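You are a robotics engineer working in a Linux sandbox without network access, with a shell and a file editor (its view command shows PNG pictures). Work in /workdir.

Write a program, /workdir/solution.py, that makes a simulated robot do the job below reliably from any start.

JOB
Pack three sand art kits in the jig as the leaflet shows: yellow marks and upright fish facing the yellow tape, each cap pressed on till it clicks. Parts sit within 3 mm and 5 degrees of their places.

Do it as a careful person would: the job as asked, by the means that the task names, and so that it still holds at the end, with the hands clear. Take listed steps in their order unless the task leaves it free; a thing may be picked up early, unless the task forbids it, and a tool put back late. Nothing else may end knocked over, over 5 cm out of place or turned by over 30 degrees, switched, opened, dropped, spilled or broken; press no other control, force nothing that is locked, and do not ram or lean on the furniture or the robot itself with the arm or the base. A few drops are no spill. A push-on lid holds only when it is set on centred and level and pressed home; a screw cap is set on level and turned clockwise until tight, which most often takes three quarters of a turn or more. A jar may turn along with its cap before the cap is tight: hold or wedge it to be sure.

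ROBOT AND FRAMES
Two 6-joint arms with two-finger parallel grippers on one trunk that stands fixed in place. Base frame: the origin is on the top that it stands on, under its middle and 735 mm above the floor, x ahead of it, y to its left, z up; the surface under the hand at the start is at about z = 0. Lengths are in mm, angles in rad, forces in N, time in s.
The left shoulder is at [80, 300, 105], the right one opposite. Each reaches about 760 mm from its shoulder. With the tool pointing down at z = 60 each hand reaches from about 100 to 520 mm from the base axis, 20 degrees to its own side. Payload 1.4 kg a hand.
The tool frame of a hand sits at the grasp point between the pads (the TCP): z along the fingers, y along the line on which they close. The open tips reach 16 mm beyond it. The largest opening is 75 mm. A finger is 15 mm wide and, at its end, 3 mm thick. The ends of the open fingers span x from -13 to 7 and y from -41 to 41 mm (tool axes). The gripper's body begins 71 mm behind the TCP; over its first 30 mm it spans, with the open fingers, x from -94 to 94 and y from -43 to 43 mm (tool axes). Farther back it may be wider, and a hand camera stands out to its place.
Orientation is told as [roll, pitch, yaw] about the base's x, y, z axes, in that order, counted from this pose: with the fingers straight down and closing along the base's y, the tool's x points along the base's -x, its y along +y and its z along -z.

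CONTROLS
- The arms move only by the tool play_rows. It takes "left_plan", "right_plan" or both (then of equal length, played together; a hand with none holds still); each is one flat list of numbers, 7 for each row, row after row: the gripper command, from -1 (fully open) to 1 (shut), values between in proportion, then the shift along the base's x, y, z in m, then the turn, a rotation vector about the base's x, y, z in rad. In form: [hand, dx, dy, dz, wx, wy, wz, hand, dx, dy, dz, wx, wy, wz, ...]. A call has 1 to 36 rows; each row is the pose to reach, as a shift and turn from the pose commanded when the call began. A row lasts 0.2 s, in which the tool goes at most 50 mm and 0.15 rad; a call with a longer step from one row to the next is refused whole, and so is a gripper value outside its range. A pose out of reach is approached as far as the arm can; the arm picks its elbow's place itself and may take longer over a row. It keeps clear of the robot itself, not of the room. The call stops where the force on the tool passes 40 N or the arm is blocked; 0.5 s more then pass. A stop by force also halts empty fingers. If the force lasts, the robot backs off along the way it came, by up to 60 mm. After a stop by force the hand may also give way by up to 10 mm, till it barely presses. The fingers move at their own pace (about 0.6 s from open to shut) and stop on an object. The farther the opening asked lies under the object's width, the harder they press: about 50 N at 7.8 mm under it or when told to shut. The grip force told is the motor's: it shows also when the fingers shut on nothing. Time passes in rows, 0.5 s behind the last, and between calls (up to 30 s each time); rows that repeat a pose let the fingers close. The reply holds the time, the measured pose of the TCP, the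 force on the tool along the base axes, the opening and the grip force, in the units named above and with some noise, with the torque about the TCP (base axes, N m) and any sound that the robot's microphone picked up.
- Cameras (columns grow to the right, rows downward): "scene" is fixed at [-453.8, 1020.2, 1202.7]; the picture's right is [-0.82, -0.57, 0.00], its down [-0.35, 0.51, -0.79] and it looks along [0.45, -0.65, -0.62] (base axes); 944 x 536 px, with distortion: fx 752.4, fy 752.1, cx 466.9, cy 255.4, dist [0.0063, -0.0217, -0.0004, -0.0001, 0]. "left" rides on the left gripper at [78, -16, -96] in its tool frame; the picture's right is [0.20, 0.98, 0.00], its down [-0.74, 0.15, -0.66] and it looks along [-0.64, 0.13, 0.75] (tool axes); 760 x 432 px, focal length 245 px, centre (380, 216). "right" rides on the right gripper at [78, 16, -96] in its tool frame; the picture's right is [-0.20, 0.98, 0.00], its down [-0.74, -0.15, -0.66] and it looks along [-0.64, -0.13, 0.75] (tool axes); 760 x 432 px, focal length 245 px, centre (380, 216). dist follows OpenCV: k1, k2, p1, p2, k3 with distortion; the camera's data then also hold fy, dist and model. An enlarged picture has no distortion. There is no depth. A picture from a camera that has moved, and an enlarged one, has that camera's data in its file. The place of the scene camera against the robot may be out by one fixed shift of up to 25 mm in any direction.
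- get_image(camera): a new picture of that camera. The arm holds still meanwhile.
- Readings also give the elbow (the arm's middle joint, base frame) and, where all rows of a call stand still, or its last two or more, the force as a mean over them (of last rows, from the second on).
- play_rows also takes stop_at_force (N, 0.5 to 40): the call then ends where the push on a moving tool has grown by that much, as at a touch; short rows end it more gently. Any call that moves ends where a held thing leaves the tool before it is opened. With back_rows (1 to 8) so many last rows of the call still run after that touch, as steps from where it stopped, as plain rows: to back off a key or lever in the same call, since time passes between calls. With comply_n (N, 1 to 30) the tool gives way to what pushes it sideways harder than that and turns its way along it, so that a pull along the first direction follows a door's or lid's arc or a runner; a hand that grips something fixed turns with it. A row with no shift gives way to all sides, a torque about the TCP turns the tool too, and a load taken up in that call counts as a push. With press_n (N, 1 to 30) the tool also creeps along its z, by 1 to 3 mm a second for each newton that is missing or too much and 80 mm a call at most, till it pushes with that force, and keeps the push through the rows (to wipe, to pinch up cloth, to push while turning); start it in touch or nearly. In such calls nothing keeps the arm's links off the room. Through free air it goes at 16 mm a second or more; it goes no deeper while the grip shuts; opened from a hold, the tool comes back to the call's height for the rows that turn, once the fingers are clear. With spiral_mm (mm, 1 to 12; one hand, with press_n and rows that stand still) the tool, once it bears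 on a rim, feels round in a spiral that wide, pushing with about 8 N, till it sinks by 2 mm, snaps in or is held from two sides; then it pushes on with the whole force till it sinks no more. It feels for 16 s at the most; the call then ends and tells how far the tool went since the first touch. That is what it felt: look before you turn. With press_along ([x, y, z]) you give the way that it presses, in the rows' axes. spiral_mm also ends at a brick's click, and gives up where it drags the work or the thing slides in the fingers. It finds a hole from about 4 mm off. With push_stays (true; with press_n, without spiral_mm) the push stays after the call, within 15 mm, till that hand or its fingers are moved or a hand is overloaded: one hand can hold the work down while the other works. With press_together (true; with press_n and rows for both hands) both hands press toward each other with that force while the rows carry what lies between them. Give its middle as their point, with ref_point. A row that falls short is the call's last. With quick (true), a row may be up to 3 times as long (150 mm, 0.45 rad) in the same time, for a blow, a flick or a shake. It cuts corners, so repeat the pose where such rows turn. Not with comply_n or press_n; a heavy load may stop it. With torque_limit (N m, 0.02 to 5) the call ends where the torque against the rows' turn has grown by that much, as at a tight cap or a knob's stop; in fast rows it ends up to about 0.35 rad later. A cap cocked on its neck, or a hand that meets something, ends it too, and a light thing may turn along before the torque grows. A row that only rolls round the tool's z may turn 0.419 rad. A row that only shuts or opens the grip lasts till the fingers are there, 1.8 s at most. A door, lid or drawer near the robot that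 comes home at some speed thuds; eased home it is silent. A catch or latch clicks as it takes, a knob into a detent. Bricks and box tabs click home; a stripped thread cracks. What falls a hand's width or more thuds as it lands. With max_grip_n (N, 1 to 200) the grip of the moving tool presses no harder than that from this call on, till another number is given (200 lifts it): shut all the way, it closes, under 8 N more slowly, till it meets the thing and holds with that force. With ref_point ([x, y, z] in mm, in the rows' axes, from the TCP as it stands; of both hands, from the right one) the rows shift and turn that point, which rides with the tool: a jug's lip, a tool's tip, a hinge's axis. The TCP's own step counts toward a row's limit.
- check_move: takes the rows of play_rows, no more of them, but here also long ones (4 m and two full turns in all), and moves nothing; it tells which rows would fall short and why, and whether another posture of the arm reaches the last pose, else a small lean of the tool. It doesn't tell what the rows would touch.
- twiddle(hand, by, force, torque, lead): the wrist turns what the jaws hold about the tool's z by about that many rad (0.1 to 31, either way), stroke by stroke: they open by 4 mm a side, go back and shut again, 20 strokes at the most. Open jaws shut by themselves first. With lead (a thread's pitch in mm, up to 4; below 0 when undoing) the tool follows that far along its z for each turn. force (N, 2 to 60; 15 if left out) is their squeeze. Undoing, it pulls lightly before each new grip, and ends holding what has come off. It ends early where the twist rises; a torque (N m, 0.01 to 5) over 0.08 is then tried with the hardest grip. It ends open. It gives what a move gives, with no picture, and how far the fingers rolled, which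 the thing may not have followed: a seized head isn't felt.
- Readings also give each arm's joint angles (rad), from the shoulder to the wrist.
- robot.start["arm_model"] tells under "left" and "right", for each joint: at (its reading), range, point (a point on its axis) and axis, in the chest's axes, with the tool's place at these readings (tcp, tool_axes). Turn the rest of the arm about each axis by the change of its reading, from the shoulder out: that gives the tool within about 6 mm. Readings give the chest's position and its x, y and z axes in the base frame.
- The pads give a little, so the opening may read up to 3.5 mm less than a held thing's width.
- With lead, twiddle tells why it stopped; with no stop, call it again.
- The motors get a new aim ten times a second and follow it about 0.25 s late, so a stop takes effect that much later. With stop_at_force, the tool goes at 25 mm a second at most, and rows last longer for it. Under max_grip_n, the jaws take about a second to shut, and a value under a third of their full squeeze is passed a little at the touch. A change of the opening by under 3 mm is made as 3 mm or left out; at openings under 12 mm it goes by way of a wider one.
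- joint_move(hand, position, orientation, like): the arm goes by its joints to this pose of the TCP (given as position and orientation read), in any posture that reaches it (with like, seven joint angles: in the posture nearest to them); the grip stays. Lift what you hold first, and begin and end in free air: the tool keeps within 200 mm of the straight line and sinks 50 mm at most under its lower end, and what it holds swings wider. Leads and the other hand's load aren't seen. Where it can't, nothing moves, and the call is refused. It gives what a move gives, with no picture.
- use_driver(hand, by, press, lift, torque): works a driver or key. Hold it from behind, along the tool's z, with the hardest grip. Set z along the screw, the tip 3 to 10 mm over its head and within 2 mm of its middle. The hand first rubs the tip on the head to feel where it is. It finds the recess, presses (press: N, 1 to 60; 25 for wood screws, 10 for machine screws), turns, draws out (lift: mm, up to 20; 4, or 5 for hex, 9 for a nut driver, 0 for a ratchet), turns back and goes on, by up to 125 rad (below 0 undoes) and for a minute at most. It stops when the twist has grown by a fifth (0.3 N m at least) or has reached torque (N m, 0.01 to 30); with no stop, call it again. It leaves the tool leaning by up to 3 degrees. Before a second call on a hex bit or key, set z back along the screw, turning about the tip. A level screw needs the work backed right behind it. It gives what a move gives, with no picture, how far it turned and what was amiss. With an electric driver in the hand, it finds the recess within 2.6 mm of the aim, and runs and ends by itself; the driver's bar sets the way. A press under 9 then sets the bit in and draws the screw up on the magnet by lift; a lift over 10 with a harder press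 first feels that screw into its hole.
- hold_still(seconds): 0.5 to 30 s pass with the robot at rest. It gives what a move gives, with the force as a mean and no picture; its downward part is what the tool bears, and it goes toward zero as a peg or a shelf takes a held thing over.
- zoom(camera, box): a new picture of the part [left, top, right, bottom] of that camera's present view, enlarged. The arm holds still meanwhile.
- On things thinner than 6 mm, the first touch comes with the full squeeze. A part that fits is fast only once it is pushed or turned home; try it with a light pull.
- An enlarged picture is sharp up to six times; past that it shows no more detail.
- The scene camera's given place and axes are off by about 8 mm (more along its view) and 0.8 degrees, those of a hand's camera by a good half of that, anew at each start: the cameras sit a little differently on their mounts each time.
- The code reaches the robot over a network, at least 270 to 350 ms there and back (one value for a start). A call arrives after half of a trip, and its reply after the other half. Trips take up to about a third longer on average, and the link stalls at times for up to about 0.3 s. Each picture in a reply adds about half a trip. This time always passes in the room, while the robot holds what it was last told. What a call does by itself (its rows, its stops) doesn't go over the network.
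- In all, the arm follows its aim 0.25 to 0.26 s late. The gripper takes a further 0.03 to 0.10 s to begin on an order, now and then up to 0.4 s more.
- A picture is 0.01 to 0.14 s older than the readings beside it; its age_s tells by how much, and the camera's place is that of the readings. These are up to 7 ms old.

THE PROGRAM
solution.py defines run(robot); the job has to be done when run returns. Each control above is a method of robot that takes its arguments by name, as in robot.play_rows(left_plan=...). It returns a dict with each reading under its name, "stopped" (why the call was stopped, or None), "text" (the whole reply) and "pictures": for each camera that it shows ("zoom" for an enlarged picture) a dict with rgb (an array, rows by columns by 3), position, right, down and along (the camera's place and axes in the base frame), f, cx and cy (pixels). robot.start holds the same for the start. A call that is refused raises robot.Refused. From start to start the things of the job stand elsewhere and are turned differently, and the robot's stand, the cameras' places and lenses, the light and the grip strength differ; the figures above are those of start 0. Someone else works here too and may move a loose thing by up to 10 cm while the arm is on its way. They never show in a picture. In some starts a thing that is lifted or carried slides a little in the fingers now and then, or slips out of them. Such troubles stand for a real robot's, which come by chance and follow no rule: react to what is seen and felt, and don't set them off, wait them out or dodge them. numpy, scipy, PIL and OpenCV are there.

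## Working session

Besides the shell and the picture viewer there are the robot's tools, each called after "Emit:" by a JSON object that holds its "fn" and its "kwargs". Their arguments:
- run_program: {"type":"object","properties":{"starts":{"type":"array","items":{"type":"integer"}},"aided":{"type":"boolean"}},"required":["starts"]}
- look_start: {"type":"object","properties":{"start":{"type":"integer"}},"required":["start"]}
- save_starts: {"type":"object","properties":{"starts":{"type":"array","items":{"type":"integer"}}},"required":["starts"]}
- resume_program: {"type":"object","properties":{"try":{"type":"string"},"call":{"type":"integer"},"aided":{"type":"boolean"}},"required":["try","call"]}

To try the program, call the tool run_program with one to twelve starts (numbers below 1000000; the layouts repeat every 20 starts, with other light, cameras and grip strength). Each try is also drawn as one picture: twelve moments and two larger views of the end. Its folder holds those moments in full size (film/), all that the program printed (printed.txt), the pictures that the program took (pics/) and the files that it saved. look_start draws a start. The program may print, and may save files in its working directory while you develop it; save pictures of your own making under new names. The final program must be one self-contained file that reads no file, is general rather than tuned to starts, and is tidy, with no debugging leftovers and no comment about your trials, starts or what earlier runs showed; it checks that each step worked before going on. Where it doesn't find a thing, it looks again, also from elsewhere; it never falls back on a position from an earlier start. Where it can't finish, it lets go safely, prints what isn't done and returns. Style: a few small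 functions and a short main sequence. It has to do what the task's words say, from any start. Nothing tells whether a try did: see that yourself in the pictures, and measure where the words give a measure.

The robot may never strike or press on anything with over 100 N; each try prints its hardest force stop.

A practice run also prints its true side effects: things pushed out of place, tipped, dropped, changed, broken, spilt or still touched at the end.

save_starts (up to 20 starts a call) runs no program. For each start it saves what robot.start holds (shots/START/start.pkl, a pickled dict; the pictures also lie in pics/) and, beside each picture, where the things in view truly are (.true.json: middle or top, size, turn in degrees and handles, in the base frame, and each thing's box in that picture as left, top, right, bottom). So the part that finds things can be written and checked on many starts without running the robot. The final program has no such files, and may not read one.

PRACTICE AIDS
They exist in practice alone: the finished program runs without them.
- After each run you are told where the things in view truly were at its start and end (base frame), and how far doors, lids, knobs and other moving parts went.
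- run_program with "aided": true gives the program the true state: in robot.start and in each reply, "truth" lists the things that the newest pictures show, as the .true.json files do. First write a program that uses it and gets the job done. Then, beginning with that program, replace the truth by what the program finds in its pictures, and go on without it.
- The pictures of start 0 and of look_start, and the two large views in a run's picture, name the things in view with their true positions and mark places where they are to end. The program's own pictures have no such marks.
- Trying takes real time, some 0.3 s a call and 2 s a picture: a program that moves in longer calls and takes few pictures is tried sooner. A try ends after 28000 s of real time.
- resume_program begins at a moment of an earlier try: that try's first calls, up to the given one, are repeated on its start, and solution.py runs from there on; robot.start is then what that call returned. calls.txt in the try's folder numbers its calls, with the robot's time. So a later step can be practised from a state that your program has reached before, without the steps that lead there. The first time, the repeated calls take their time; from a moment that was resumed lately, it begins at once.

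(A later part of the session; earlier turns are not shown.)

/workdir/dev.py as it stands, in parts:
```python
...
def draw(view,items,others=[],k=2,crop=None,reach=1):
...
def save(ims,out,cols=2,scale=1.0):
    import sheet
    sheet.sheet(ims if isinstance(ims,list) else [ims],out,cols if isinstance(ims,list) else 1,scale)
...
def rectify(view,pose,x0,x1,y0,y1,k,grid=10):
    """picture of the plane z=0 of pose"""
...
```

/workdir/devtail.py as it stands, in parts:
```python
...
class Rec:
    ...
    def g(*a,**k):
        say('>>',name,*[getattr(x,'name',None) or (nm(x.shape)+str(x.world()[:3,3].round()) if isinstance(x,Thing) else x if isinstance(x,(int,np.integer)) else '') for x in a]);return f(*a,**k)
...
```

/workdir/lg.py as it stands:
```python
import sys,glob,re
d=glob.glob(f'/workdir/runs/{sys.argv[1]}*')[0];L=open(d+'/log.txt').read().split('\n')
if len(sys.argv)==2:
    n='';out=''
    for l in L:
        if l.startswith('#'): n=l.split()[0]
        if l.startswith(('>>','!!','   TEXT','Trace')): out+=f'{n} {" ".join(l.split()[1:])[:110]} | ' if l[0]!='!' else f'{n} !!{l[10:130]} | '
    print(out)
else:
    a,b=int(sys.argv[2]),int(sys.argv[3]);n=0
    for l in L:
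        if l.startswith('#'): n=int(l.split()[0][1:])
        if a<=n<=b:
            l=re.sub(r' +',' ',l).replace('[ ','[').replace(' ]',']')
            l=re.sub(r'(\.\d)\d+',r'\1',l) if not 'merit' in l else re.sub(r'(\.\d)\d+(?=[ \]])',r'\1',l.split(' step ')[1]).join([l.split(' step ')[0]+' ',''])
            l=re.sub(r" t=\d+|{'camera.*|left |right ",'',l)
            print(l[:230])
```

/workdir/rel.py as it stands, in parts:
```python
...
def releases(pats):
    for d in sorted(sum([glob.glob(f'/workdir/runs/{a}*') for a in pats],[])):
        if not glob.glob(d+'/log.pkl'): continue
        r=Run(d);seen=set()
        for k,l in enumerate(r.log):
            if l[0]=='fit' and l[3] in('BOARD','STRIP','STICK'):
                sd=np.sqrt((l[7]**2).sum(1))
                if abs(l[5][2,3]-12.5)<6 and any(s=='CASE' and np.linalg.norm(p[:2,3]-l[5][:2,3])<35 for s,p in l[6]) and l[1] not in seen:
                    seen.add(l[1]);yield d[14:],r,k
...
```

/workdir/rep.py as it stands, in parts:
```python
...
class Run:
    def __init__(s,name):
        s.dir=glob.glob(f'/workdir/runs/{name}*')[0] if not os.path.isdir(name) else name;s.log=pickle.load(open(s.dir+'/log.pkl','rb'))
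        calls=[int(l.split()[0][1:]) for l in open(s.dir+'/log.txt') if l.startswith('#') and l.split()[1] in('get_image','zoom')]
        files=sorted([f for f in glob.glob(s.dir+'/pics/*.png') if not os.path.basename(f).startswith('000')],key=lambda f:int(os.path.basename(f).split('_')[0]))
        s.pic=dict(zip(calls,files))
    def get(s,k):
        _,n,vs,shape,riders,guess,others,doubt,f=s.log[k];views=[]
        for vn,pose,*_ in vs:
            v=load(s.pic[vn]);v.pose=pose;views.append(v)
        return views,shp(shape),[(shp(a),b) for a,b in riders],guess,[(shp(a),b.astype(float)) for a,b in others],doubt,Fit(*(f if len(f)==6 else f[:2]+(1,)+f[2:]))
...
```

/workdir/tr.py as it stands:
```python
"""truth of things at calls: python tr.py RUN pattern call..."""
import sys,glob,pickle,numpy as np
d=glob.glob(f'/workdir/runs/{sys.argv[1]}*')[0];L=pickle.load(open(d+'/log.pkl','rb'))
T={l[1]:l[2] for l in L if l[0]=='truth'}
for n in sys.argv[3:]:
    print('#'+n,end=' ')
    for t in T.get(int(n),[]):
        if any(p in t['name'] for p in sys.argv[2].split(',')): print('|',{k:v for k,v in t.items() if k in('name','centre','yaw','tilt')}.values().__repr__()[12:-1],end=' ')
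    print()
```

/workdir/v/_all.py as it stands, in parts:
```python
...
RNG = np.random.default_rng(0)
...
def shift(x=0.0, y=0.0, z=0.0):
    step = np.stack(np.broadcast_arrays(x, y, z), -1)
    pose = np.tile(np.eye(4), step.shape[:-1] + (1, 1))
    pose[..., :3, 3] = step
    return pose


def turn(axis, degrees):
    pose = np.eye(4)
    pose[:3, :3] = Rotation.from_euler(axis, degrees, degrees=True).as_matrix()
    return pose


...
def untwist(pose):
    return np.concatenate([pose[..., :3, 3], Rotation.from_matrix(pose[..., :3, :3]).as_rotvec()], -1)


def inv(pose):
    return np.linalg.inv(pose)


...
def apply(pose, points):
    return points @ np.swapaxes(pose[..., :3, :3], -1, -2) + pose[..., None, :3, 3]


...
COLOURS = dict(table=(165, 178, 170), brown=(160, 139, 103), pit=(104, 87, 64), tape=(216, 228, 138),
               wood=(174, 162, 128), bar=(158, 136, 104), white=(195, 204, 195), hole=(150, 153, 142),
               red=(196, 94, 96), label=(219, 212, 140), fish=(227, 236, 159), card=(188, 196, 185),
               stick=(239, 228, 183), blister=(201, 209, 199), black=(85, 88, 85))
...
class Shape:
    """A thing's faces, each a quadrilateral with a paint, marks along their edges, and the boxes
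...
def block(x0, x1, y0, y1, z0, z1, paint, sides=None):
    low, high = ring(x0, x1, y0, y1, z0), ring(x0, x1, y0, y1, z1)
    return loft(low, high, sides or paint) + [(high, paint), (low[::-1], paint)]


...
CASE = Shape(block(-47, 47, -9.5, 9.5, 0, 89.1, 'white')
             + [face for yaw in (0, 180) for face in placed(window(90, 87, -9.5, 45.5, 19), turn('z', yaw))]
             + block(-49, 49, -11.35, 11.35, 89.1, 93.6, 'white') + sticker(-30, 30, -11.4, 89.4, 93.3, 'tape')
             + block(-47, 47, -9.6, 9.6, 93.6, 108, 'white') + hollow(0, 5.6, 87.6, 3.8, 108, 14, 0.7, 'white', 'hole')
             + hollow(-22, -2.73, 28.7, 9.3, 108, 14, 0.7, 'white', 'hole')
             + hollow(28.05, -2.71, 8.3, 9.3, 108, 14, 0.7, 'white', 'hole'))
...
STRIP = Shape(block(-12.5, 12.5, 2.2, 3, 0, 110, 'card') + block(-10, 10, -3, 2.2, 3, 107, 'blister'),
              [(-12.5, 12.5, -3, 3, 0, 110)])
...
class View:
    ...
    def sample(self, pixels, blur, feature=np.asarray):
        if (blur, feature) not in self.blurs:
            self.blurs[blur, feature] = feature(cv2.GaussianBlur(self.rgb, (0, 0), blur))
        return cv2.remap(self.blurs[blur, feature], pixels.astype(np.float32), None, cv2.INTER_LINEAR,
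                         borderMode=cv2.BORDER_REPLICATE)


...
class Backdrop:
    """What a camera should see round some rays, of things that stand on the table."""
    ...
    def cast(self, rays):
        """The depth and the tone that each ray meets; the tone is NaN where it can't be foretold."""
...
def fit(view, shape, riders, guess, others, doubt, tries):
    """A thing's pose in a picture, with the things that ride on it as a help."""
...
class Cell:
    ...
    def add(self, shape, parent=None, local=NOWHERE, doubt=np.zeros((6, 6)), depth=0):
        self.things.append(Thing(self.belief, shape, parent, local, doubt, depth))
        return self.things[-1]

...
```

View /workdir/v/a.png

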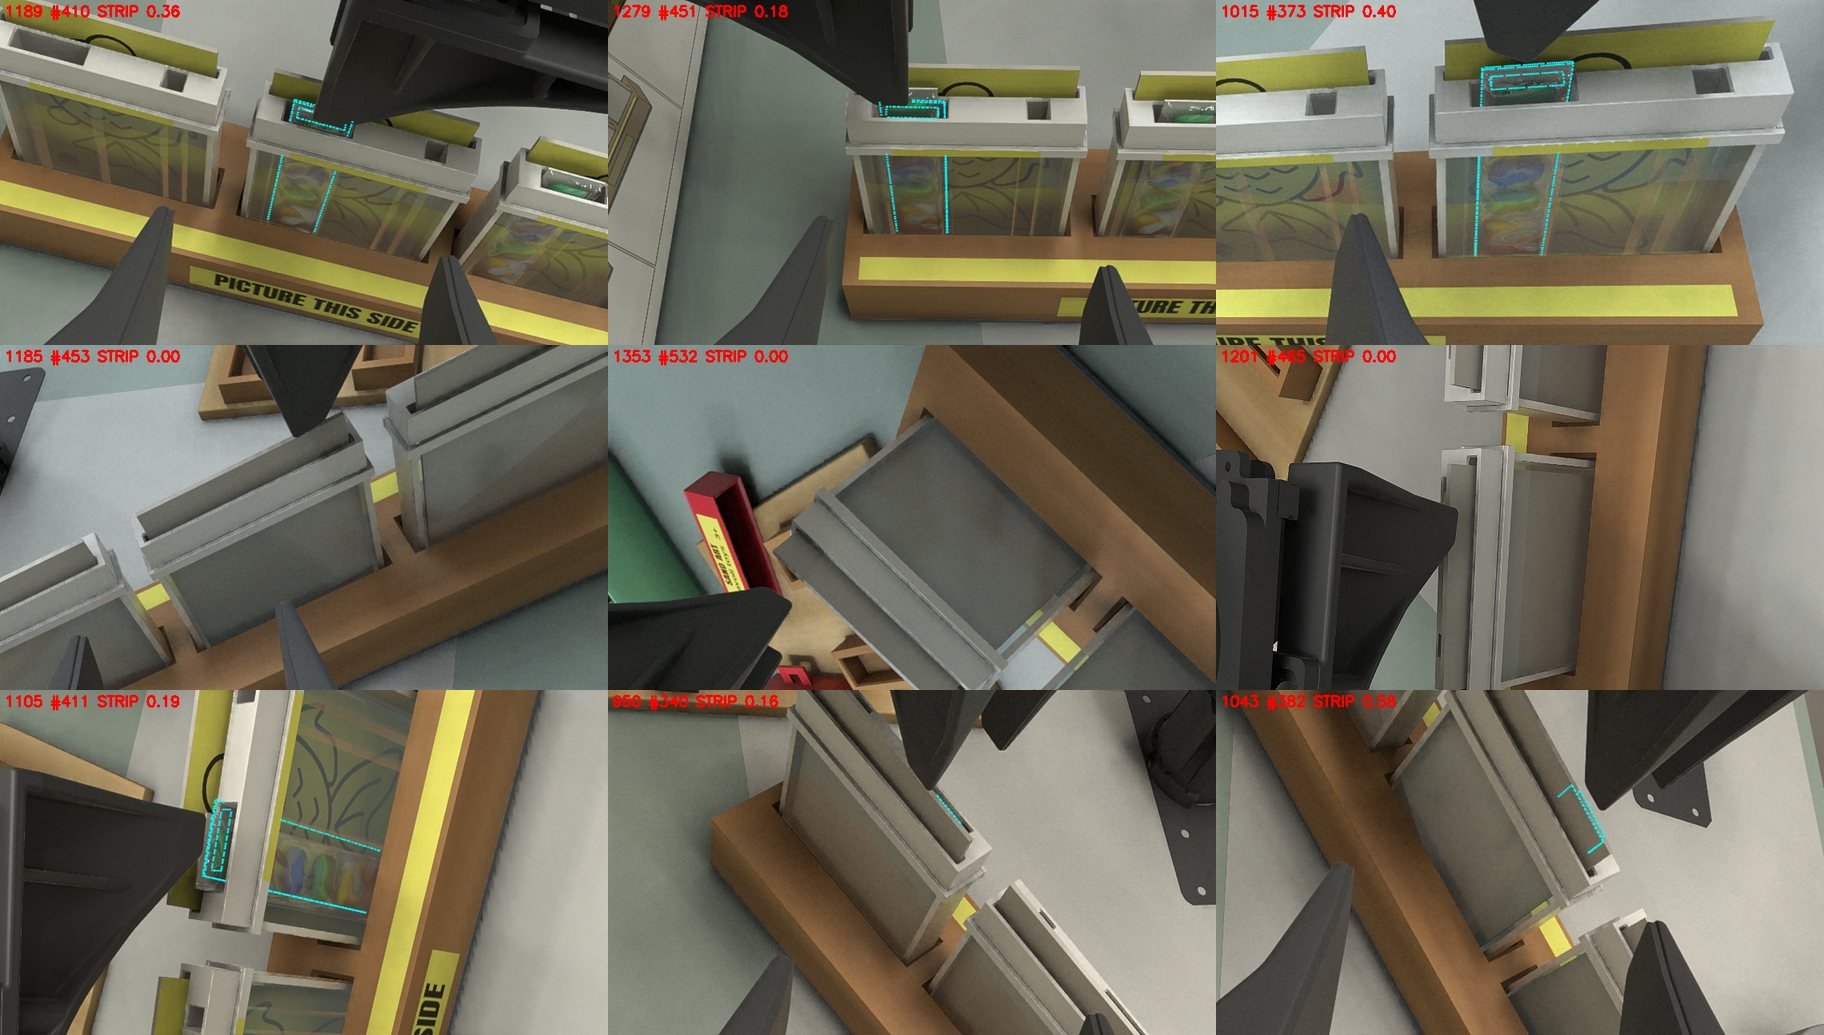

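```bash
cd /workdir && python lg.py 021_start35 778 1000 | grep -E "find|>>|!!" | grep -vE "JIG|RACK|TRAY" | cut -c1-150 | head -50; python tr.py 021_start35 cap 800 900 | cut -c1-300
```

```text
!! SETBACK a part slipped out of the fingers
>> take_stock cap
 find CAP True [(0.9, 2070), (0.9, 2069), (0.9, 2068), (0.9, 2067)] [411.2 219.1 20.7] -162.9 [0.0 1. 0.0]
>> locate 
 find scene CAP True [(0.8, 2080), (0.8, 2086), (0.8, 2077), (0.8, 2074)] [372.6 238.3 31.6] 14.1 [0. -0.8 -0.5]
 find CAP False [(0.3, 2109), (0.3, 2108), (0.3, 2100), (0.3, 2098)] [372.6 238.3 31.6] 14.1 [0. -0.8 -0.5]
 find CAP False [(0.0, 2130), (0.0, 2129), (0.0, 2128), (0.0, 2127)] [0. 0. -9000.] 0.0 [0. 0. 1.]
 find CAP False [(0.4, 2149), (0.4, 2147), (0.4, 2137), (0.3, 2150)] [0. 0. -9000.] 0.0 [0. 0. 1.]
 find CAP False [(0.3, 2172), (0.3, 2170), (0.3, 2163), (0.2, 2169)] [0. 0. -9000.] 0.0 [0. 0. 1.]
 find CAP False [(0.1, 2193), (0.1, 2192), (0.1, 2185), (0.1, 2183)] [0. 0. -9000.] 0.0 [0. 0. 1.]
 find CAP False [(0.6, 2208), (0.6, 2199), (0.5, 2203), (0.5, 2207)] [0. 0. -9000.] 0.0 [0. 0. 1.]
 find CAP True [(0.7, 2232), (0.6, 2225), (0.6, 2229), (0.5, 2224)] [404.7 246.7 11.] -169.7 [0. 0.5 0.8]
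 find CAP False [(0.3, 2253), (0.3, 2252), (0.3, 2246), (0.3, 2244)] [404.7 246.7 11.] -169.7 [0. 0.5 0.8]
 find CAP False [(0.5, 2266), (0.4, 2269), (0.3, 2278), (0.3, 2275)] [0. 0. -9000.] 0.0 [0. 0. 1.]
 find CAP False [(0.3, 2298), (0.3, 2290), (0.3, 2295), (0.3, 2297)] [0. 0. -9000.] 0.0 [0. 0. 1.]
 find CAP False [(0.0, 2316), (0.0, 2320), (0.0, 2319), (0.0, 2318)] [0. 0. -9000.] 0.0 [0. 0. 1.]
!! SETBACK something of the job is not to be seen
>> take_stock cap
>> locate 
 find CAP True [(0.9, 2590), (0.9, 2589), (0.9, 2588), (0.9, 2587)] [411.4 214.4 21.6] -162.9 [0.0 1. 0.0]
>> locate 
 find scene CAP True [(0.9, 2606), (0.9, 2602), (0.8, 2605), (0.8, 2604)] [371.7 237.5 31.6] 13.3 [0. -0.8 -0.5]
 find CAP False [(0.3, 2628), (0.3, 2627), (0.3, 2616), (0.3, 2615)] [371.7 237.5 31.6] 13.3 [0. -0.8 -0.5]
 find CAP True [(0.5, 2646), (0.5, 2641), (0.5, 2647), (0.5, 2648)] [408.4 243.1 11.] -169.8 [0. 0.5 0.8]
 find CAP False [(0.7, 2662), (0.6, 2666), (0.6, 2658), (0.6, 2661)] [408.4 243.1 11.] -169.8 [0. 0.5 0.8]
 find CAP False [(0.6, 2687), (0.3, 2692), (0.3, 2688), (0.3, 2691)] [0. 0. -9000.] 0.0 [0. 0. 1.]
 find CAP False [(0.5, 2703), (0.5, 2702), (0.5, 2701), (0.3, 2709)] [0. 0. -9000.] 0.0 [0. 0. 1.]
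 find CAP False [(0.5, 2719), (0.4, 2727), (0.4, 2725), (0.4, 2717)] [0. 0. -9000.] 0.0 [0. 0. 1.]
 find CAP True [(0.5, 2754), (0.4, 2752), (0.4, 2747), (0.3, 2742)] [409.0 222.0 11.] -168.3 [0. -0.5 0.8]
 find CAP False [(0.5, 2776), (0.5, 2767), (0.5, 2765), (0.4, 2774)] [409.0 222.0 11.] -168.3 [0. -0.5 0.8]
 find CAP False [(0.3, 2794), (0.3, 2793), (0.3, 2788), (0.3, 2798)] [0. 0. -9000.] 0.0 [0. 0. 1.]
 find CAP True [(0.4, 2818), (0.4, 2817), (0.3, 2819), (0.3, 2816)] [400.4 206.5 52.5] -161.6 [0. 0. -1.]
 find CAP False [(0.6, 2841), (0.5, 2829), (0.5, 2839), (0.5, 2838)] [400.4 206.5 52.5] -161.6 [0. 0. -1.]
 find CAP True [(0.4, 2851), (0.4, 2859), (0.4, 2848), (0.3, 2858)] [393.0 126.8 11.] 87.1 [0. -0.5 0.8]
 find CAP False [(0.6, 2873), (0.5, 2872), (0.5, 2868), (0.4, 2870)] [393.0 126.8 11.] 87.1 [0. -0.5 0.8]
 find CAP False [(0.4, 2893), (0.4, 2895), (0.3, 2894), (0.3, 2896)] [0. 0. -9000.] 0.0 [0. 0. 1.]
!! SETBACK something of the job is not to be seen
>> take_stock cap
 find CAP True [(0.9, 3001), (0.9, 3000), (0.9, 2999), (0.9, 2998)] [409.8 215.2 21.6] -163.0 [0.0 1. 0.0]
>> locate 
 find scene CAP True [(0.9, 3016), (0.9, 3012), (0.8, 3015), (0.8, 3014)] [368.2 235.5 31.6] -169.6 [0. 0.8 -0.5]
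 find CAP False [(0.6, 3026), (0.6, 3027), (0.6, 3030), (0.6, 3029)] [368.2 235.5 31.6] -169.6 [0. 0.8 -0.5]
 find CAP False [(0.7, 3050), (0.7, 3049), (0.4, 3048), (0.4, 3047)] [0. 0. -9000.] 0.0 [0. 0. 1.]
 find CAP False [(0.3, 3078), (0.3, 3076), (0.3, 3079), (0.3, 3077)] [0. 0. -9000.] 0.0 [0. 0. 1.]
 find CAP False [(0.7, 3093), (0.3, 3100), (0.3, 3094), (0.3, 3090)] [0. 0. -9000.] 0.0 [0. 0. 1.]
 find CAP False [(0.3, 3118), (0.3, 3119), (0.3, 3117), (0.3, 3116)] [0. 0. -9000.] 0.0 [0. 0. 1.]
 find CAP False [(0.3, 3136), (0.3, 3139), (0.3, 3138), (0.3, 3133)] [0. 0. -9000.] 0.0 [0. 0. 1.]
 find CAP False [(0.3, 3153), (0.3, 3154), (0.3, 3148), (0.3, 3149)] [0. 0. -9000.] 0.0 [0. 0. 1.]
 find CAP False [(0.3, 3179), (0.3, 3178), (0.3, 3177), (0.3, 3172)] [0. 0. -9000.] 0.0 [0. 0. 1.]
 find CAP True [(0.7, 3202), (0.7, 3190), (0.6, 3197), (0.6, 3201)] [426.3 -60.8 11.] 94.3 [0. -0.5 0.8]
#800 | ['red header cap', [382.0, -303.0, 617.0], 180.0, 75] | ['red header cap', [162.0, -167.0, 128.0], -145.0, 0] | ['red header cap', [403.0, 235.0, 21.0], -163.0, 90] 
#900 | ['red header cap', [389.0, -309.0, 622.0], 179.0, 78] | ['red header cap', [162.0, -167.0, 128.0], -145.0, 0] | ['red header cap', [403.0, 235.0, 21.0], -163.0, 90] 
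```

```bash
cd /workdir && export OMP_NUM_THREADS=1 OPENBLAS_NUM_THREADS=1 && cat > sv.py <<'E'
from rep import *
C=[]
for d in sorted(sum([glob.glob(f'/workdir/runs/{a}*') for a in sys.argv[1:]],[])):
    if not glob.glob(d+'/log.pkl'): continue
    r=Run(d);best=None
    for k,l in enumerate(r.log):
        if l[0]=='fit' and l[3]=='STRIP' and l[-1][0]>0.55 and l[-1][2]>0.55:
            c=(inv(l[-1][3])@l[2][0][1])[:3,3]-(0,0,55);s=-c[1]/np.linalg.norm(c)
            if best is None or s>best[0]: best=(s,k)
    if best and best[0]>0.6:
        v,*_,f=r.get(best[1]);im=rectify(v[0],f.pose@shift(y=-1)@turn('x',90),-20,20,-6,116,6,10)
        cv2.putText(im,f'{d[18:]} {best[0]:.2f}',(60,40),0,.5,(255,0,0),1);C.append((best[0],im))
C.sort(key=lambda c:-c[0]);save([c[1] for c in C[:8]],'v/a.png',8,1.0)
E
python sv.py 021 020 019
```

```text
(no output)
```

View /workdir/v/a.png

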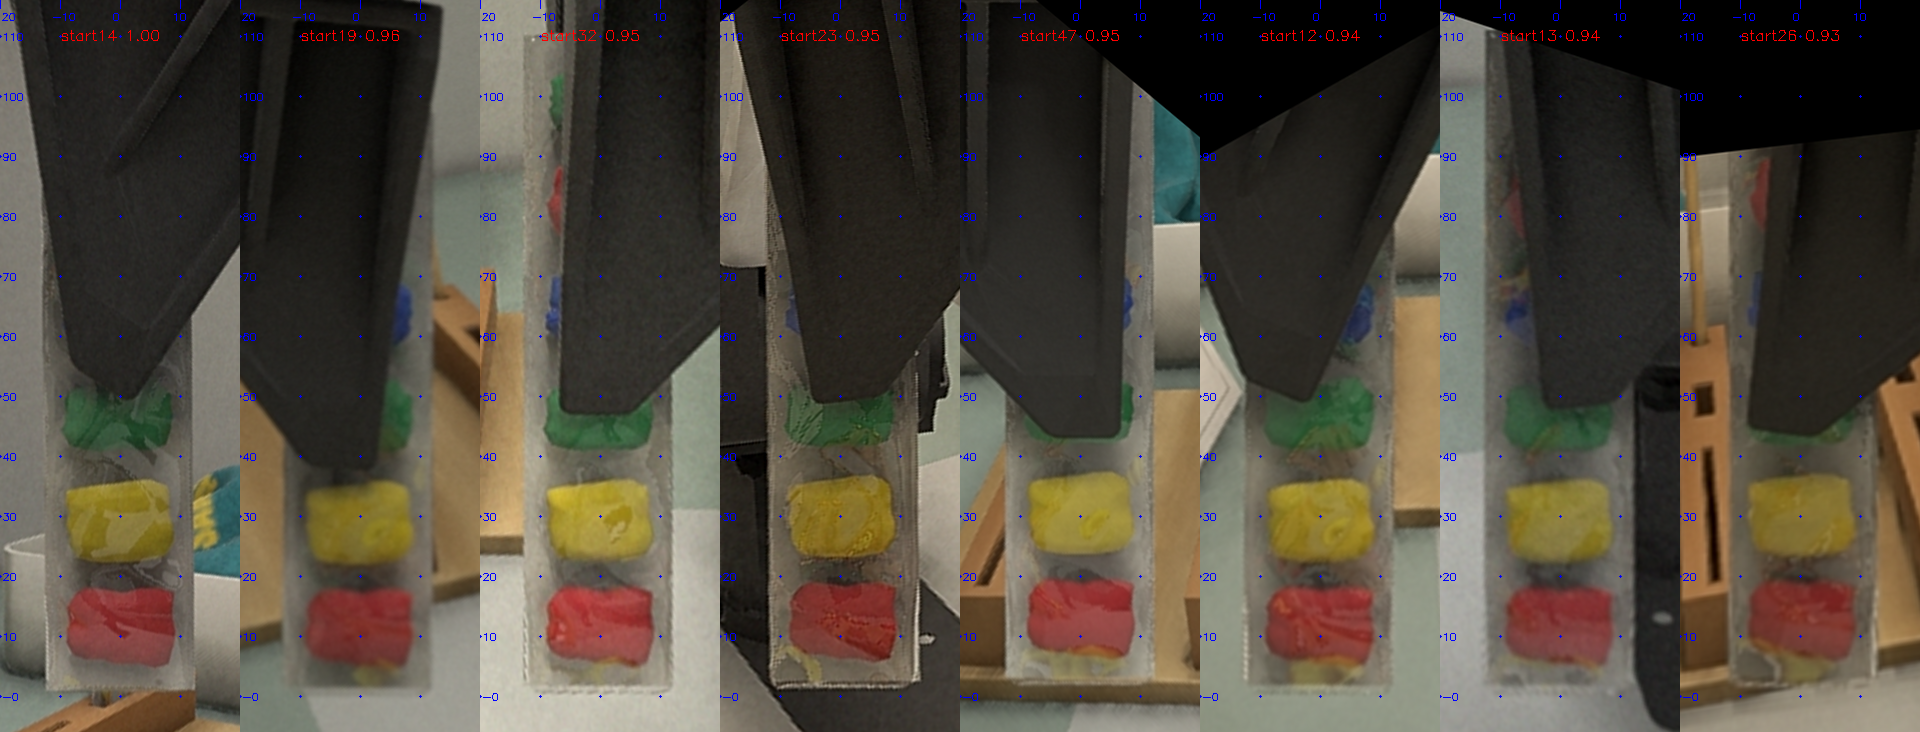

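```bash
cd /workdir && export OMP_NUM_THREADS=1 OPENBLAS_NUM_THREADS=1 && cat > st.py <<'E'
from rep import *
import rep,dev
COLOURS.update(yellow=(225,205,85),green=(95,170,115),blue=(90,110,200))
def model(y,hw,hh): return Shape(block(-12.5, 12.5, 2.2, 3, 0, 110, 'card')+[face for i,p in enumerate('red yellow green blue red green'.split()) for face in block(-hw,hw,y,2.2,11.25+17.5*i-hh,11.25+17.5*i+hh,p)],[(-12.5, 12.5, -3, 3, 0, 110)])
NEW=model(-1.5,8.4,6.0)
O=[];ims=[]
for d in sorted(sum([glob.glob(f'/workdir/runs/{a}*') for a in sys.argv[1:]],[])):
    if not glob.glob(d+'/log.pkl'): continue
    r=Run(d);seen=set()
    for k,l in enumerate(r.log):
        if l[0]=='fit' and l[3]=='STRIP' and l[1] not in seen and l[-1][1]>60:
            seen.add(l[1]);v,s,_,g,o,D,f=r.get(k)
            if abs(g[2,3]-12.5)<3 and any(a is CASE and np.linalg.norm(p[:2,3]-g[:2,3])<35 for a,p in o): continue
            o=[(NEW if a is STRIP else a,p) for a,p in o]
            n=fit(v[0],NEW,[],g,o,D,2)
            c=(inv(g)@v[0].pose)[:3,3]-(0,0,55);c/=np.linalg.norm(c)
            O.append((-c[1],f.merit,n.merit,f.count,n.count,*untwist(inv(g)@f.pose)[:3],*untwist(inv(g)@n.pose)[:3]))
            if d.endswith('48') and l[1] in(388,408,410,411,413,414) or (d.endswith('47') and len(seen)%9==5):
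                ims.append(draw(v[0],[(NEW,n.pose)],o,k=1));cv2.putText(ims[-1],f'{l[1]} {f.merit:.2f}>{n.merit:.2f}',(5,20),0,.6,(255,0,0),2)
O=np.array(O)
for a,b in((-1,-.3),(-.3,0),(0,.3),(.3,1)):
    S=O[(O[:,0]>a)&(O[:,0]<=b)];print(a,b,len(S),S[:,1:5].mean(0),'old',S[:,5:8].mean(0),S[:,5:8].std(0),'new',S[:,8:].mean(0),S[:,8:].std(0))
save(ims[-9:],'v/a.png',3,.85)
E
python st.py 021_start4 021_start3[02345] 020_start23
```

```text
-1 -0.3 29 [  0.73   0.7  219.52 226.72] old [0.02 0.25 0.52] [0.88 0.62 0.85] new [0.16 0.24 0.5 ] [1.08 0.57 0.81]
-0.3 0 74 [  0.71   0.47 214.99 290.09] old [ 0.06  0.12 -0.16] [0.56 0.7  0.55] new [ 0.68 -0.14  0.19] [0.98 0.66 0.38]
0 0.3 54 [  0.65   0.35 234.81 299.59] old [-0.32  0.15 -0.19] [0.72 0.91 0.6 ] new [ 0.16 -0.17  0.3 ] [0.77 0.94 0.72]
0.3 1 58 [  0.72   0.54 232.69 299.21] old [ 0.2  -0.28  0.12] [0.95 0.87 0.76] new [0.16 0.03 0.53] [0.98 0.8  0.89]
```

View /workdir/v/a.png

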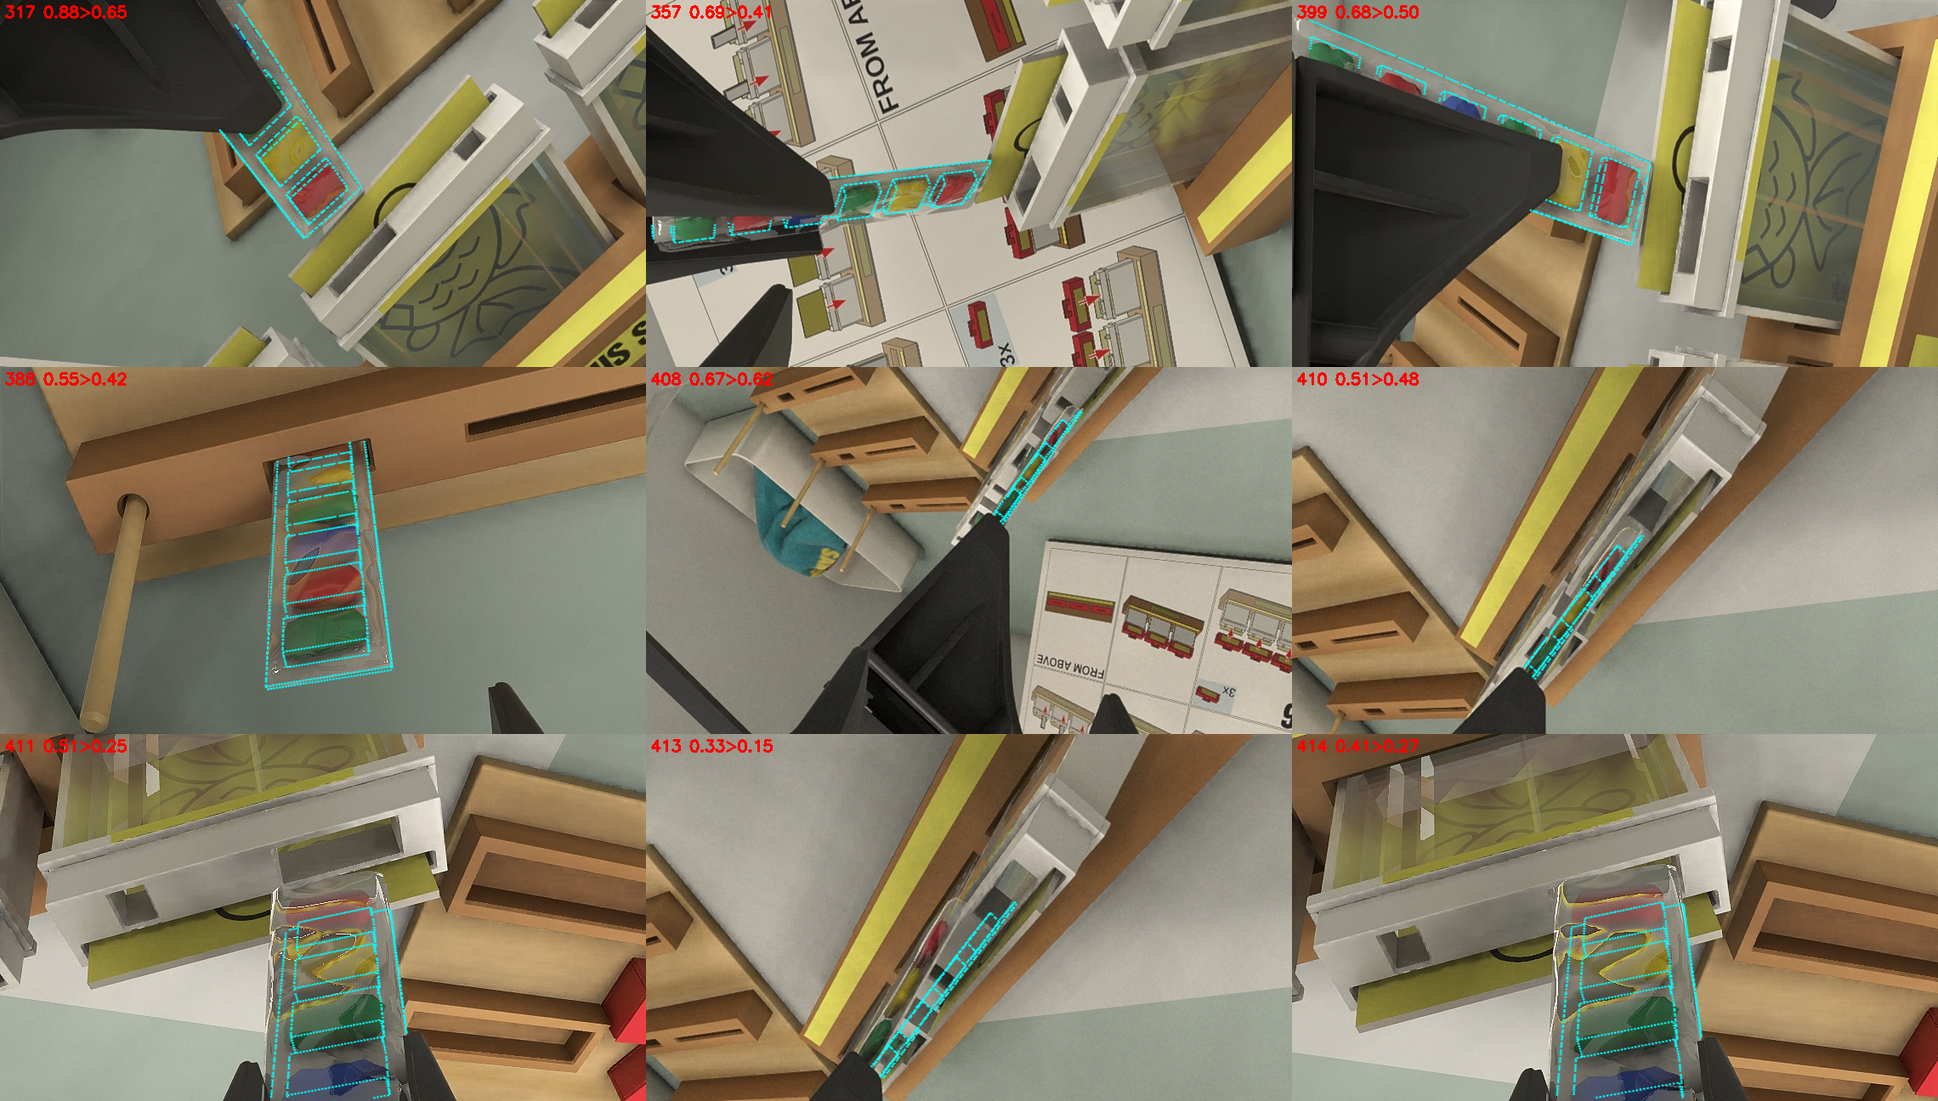

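```bash
cd /workdir && export OMP_NUM_THREADS=1 OPENBLAS_NUM_THREADS=1 && cat > vt.py <<'E'
from rep import *
COLOURS.update(yellow=(225,205,85),green=(95,170,115),blue=(90,110,200))
SACH=Shape(block(-12.5, 12.5, 2.2, 3, 0, 110, 'card')+[face for i,p in enumerate('red yellow green blue red green'.split()) for face in block(-8.4,8.4,-2,2.2,5.25+17.5*i,17.25+17.5*i,p)])
def vote(view, shape, poses, others, least=0.15):
    shape=SACH if shape is STRIP else shape
    others=[(SACH if a is STRIP else a,p) for a,p in others]
    pixels = view.pixels(apply(inv(view.pose) @ poses[poses[:,2,3]>-999], shape.marks)).reshape(-1, 2)
    pixels = RNG.uniform(*np.clip([pixels.min(0), pixels.max(0)], 0, view.size), (8000, 2))
    rays, seen = view.rays(pixels), view.sample(pixels[None], 1, tone)[0]
    first, second = [Backdrop([(shape, pose)] + others, view.pose, rays, 0).cast(rays)[1] for pose in poses]
    nearer = np.linalg.norm(seen - first, axis=1) < np.linalg.norm(seen - second, axis=1)
    votes = (2 * nearer - 1)[np.linalg.norm(first - second, axis=1) > least]
    return round(float(votes.sum() / (len(votes) + 50)),2),len(votes)
if __name__=='__main__':
  ex=[('019_start14',1616,1),('020_start21',1540,1),('021_start30',757,1),('021_start30',1040,1),('021_start32',1923,1),('021_start34',1151,1),('021_start34',1591,1),('021_start47',1163,0),('021_start47',1169,1),('021_start48',1099,0),('021_start48',1105,0),('021_start48',1137,0),('021_start48',2010,1)]
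  for name,k,t in ex:
    r=Run(name);v,s,_,g,o,d,f=r.get(k);j=k-1
    while r.log[j-1][0]=='fit' and r.log[j-1][3]==r.log[k][3]: j-=1
    base=r.get(j)[-1]
    print(name,k,r.log[k][3],'real' if t else 'FALSE',[vote(v[0],s,np.array([f.pose,base.pose]),o,x) for x in (.1,.15,.3)])
E
python vt.py
```

```text
019_start14 1616 STICK real [(0.0, 976), (0.4, 456), (0.0, 0)]
020_start21 1540 STICK real [(0.02, 130), (0.4, 77), (0.34, 29)]
021_start30 757 BOARD real [(0.0, 0), (0.0, 0), (0.0, 0)]
021_start30 1040 STRIP real [(0.06, 223), (0.24, 40), (0.23, 25)]
021_start32 1923 CAP real [(0.83, 2634), (0.85, 2580), (0.83, 1985)]
021_start34 1151 STRIP real [(0.74, 162), (0.75, 160), (0.6, 75)]
021_start34 1591 STICK real [(0.85, 438), (0.85, 431), (0.0, 0)]
021_start47 1163 STICK FALSE [(-0.22, 65), (-0.13, 49), (0.0, 0)]
021_start47 1169 STICK real [(0.43, 98), (0.22, 71), (0.0, 0)]
021_start48 1099 STRIP FALSE [(-0.47, 306), (-0.48, 293), (-0.52, 261)]
021_start48 1105 STRIP FALSE [(-0.3, 727), (-0.35, 745), (-0.35, 730)]
021_start48 1137 STRIP FALSE [(0.13, 899), (0.1, 922), (0.09, 783)]
021_start48 2010 CAP real [(0.73, 1028), (0.72, 963), (0.71, 957)]
```

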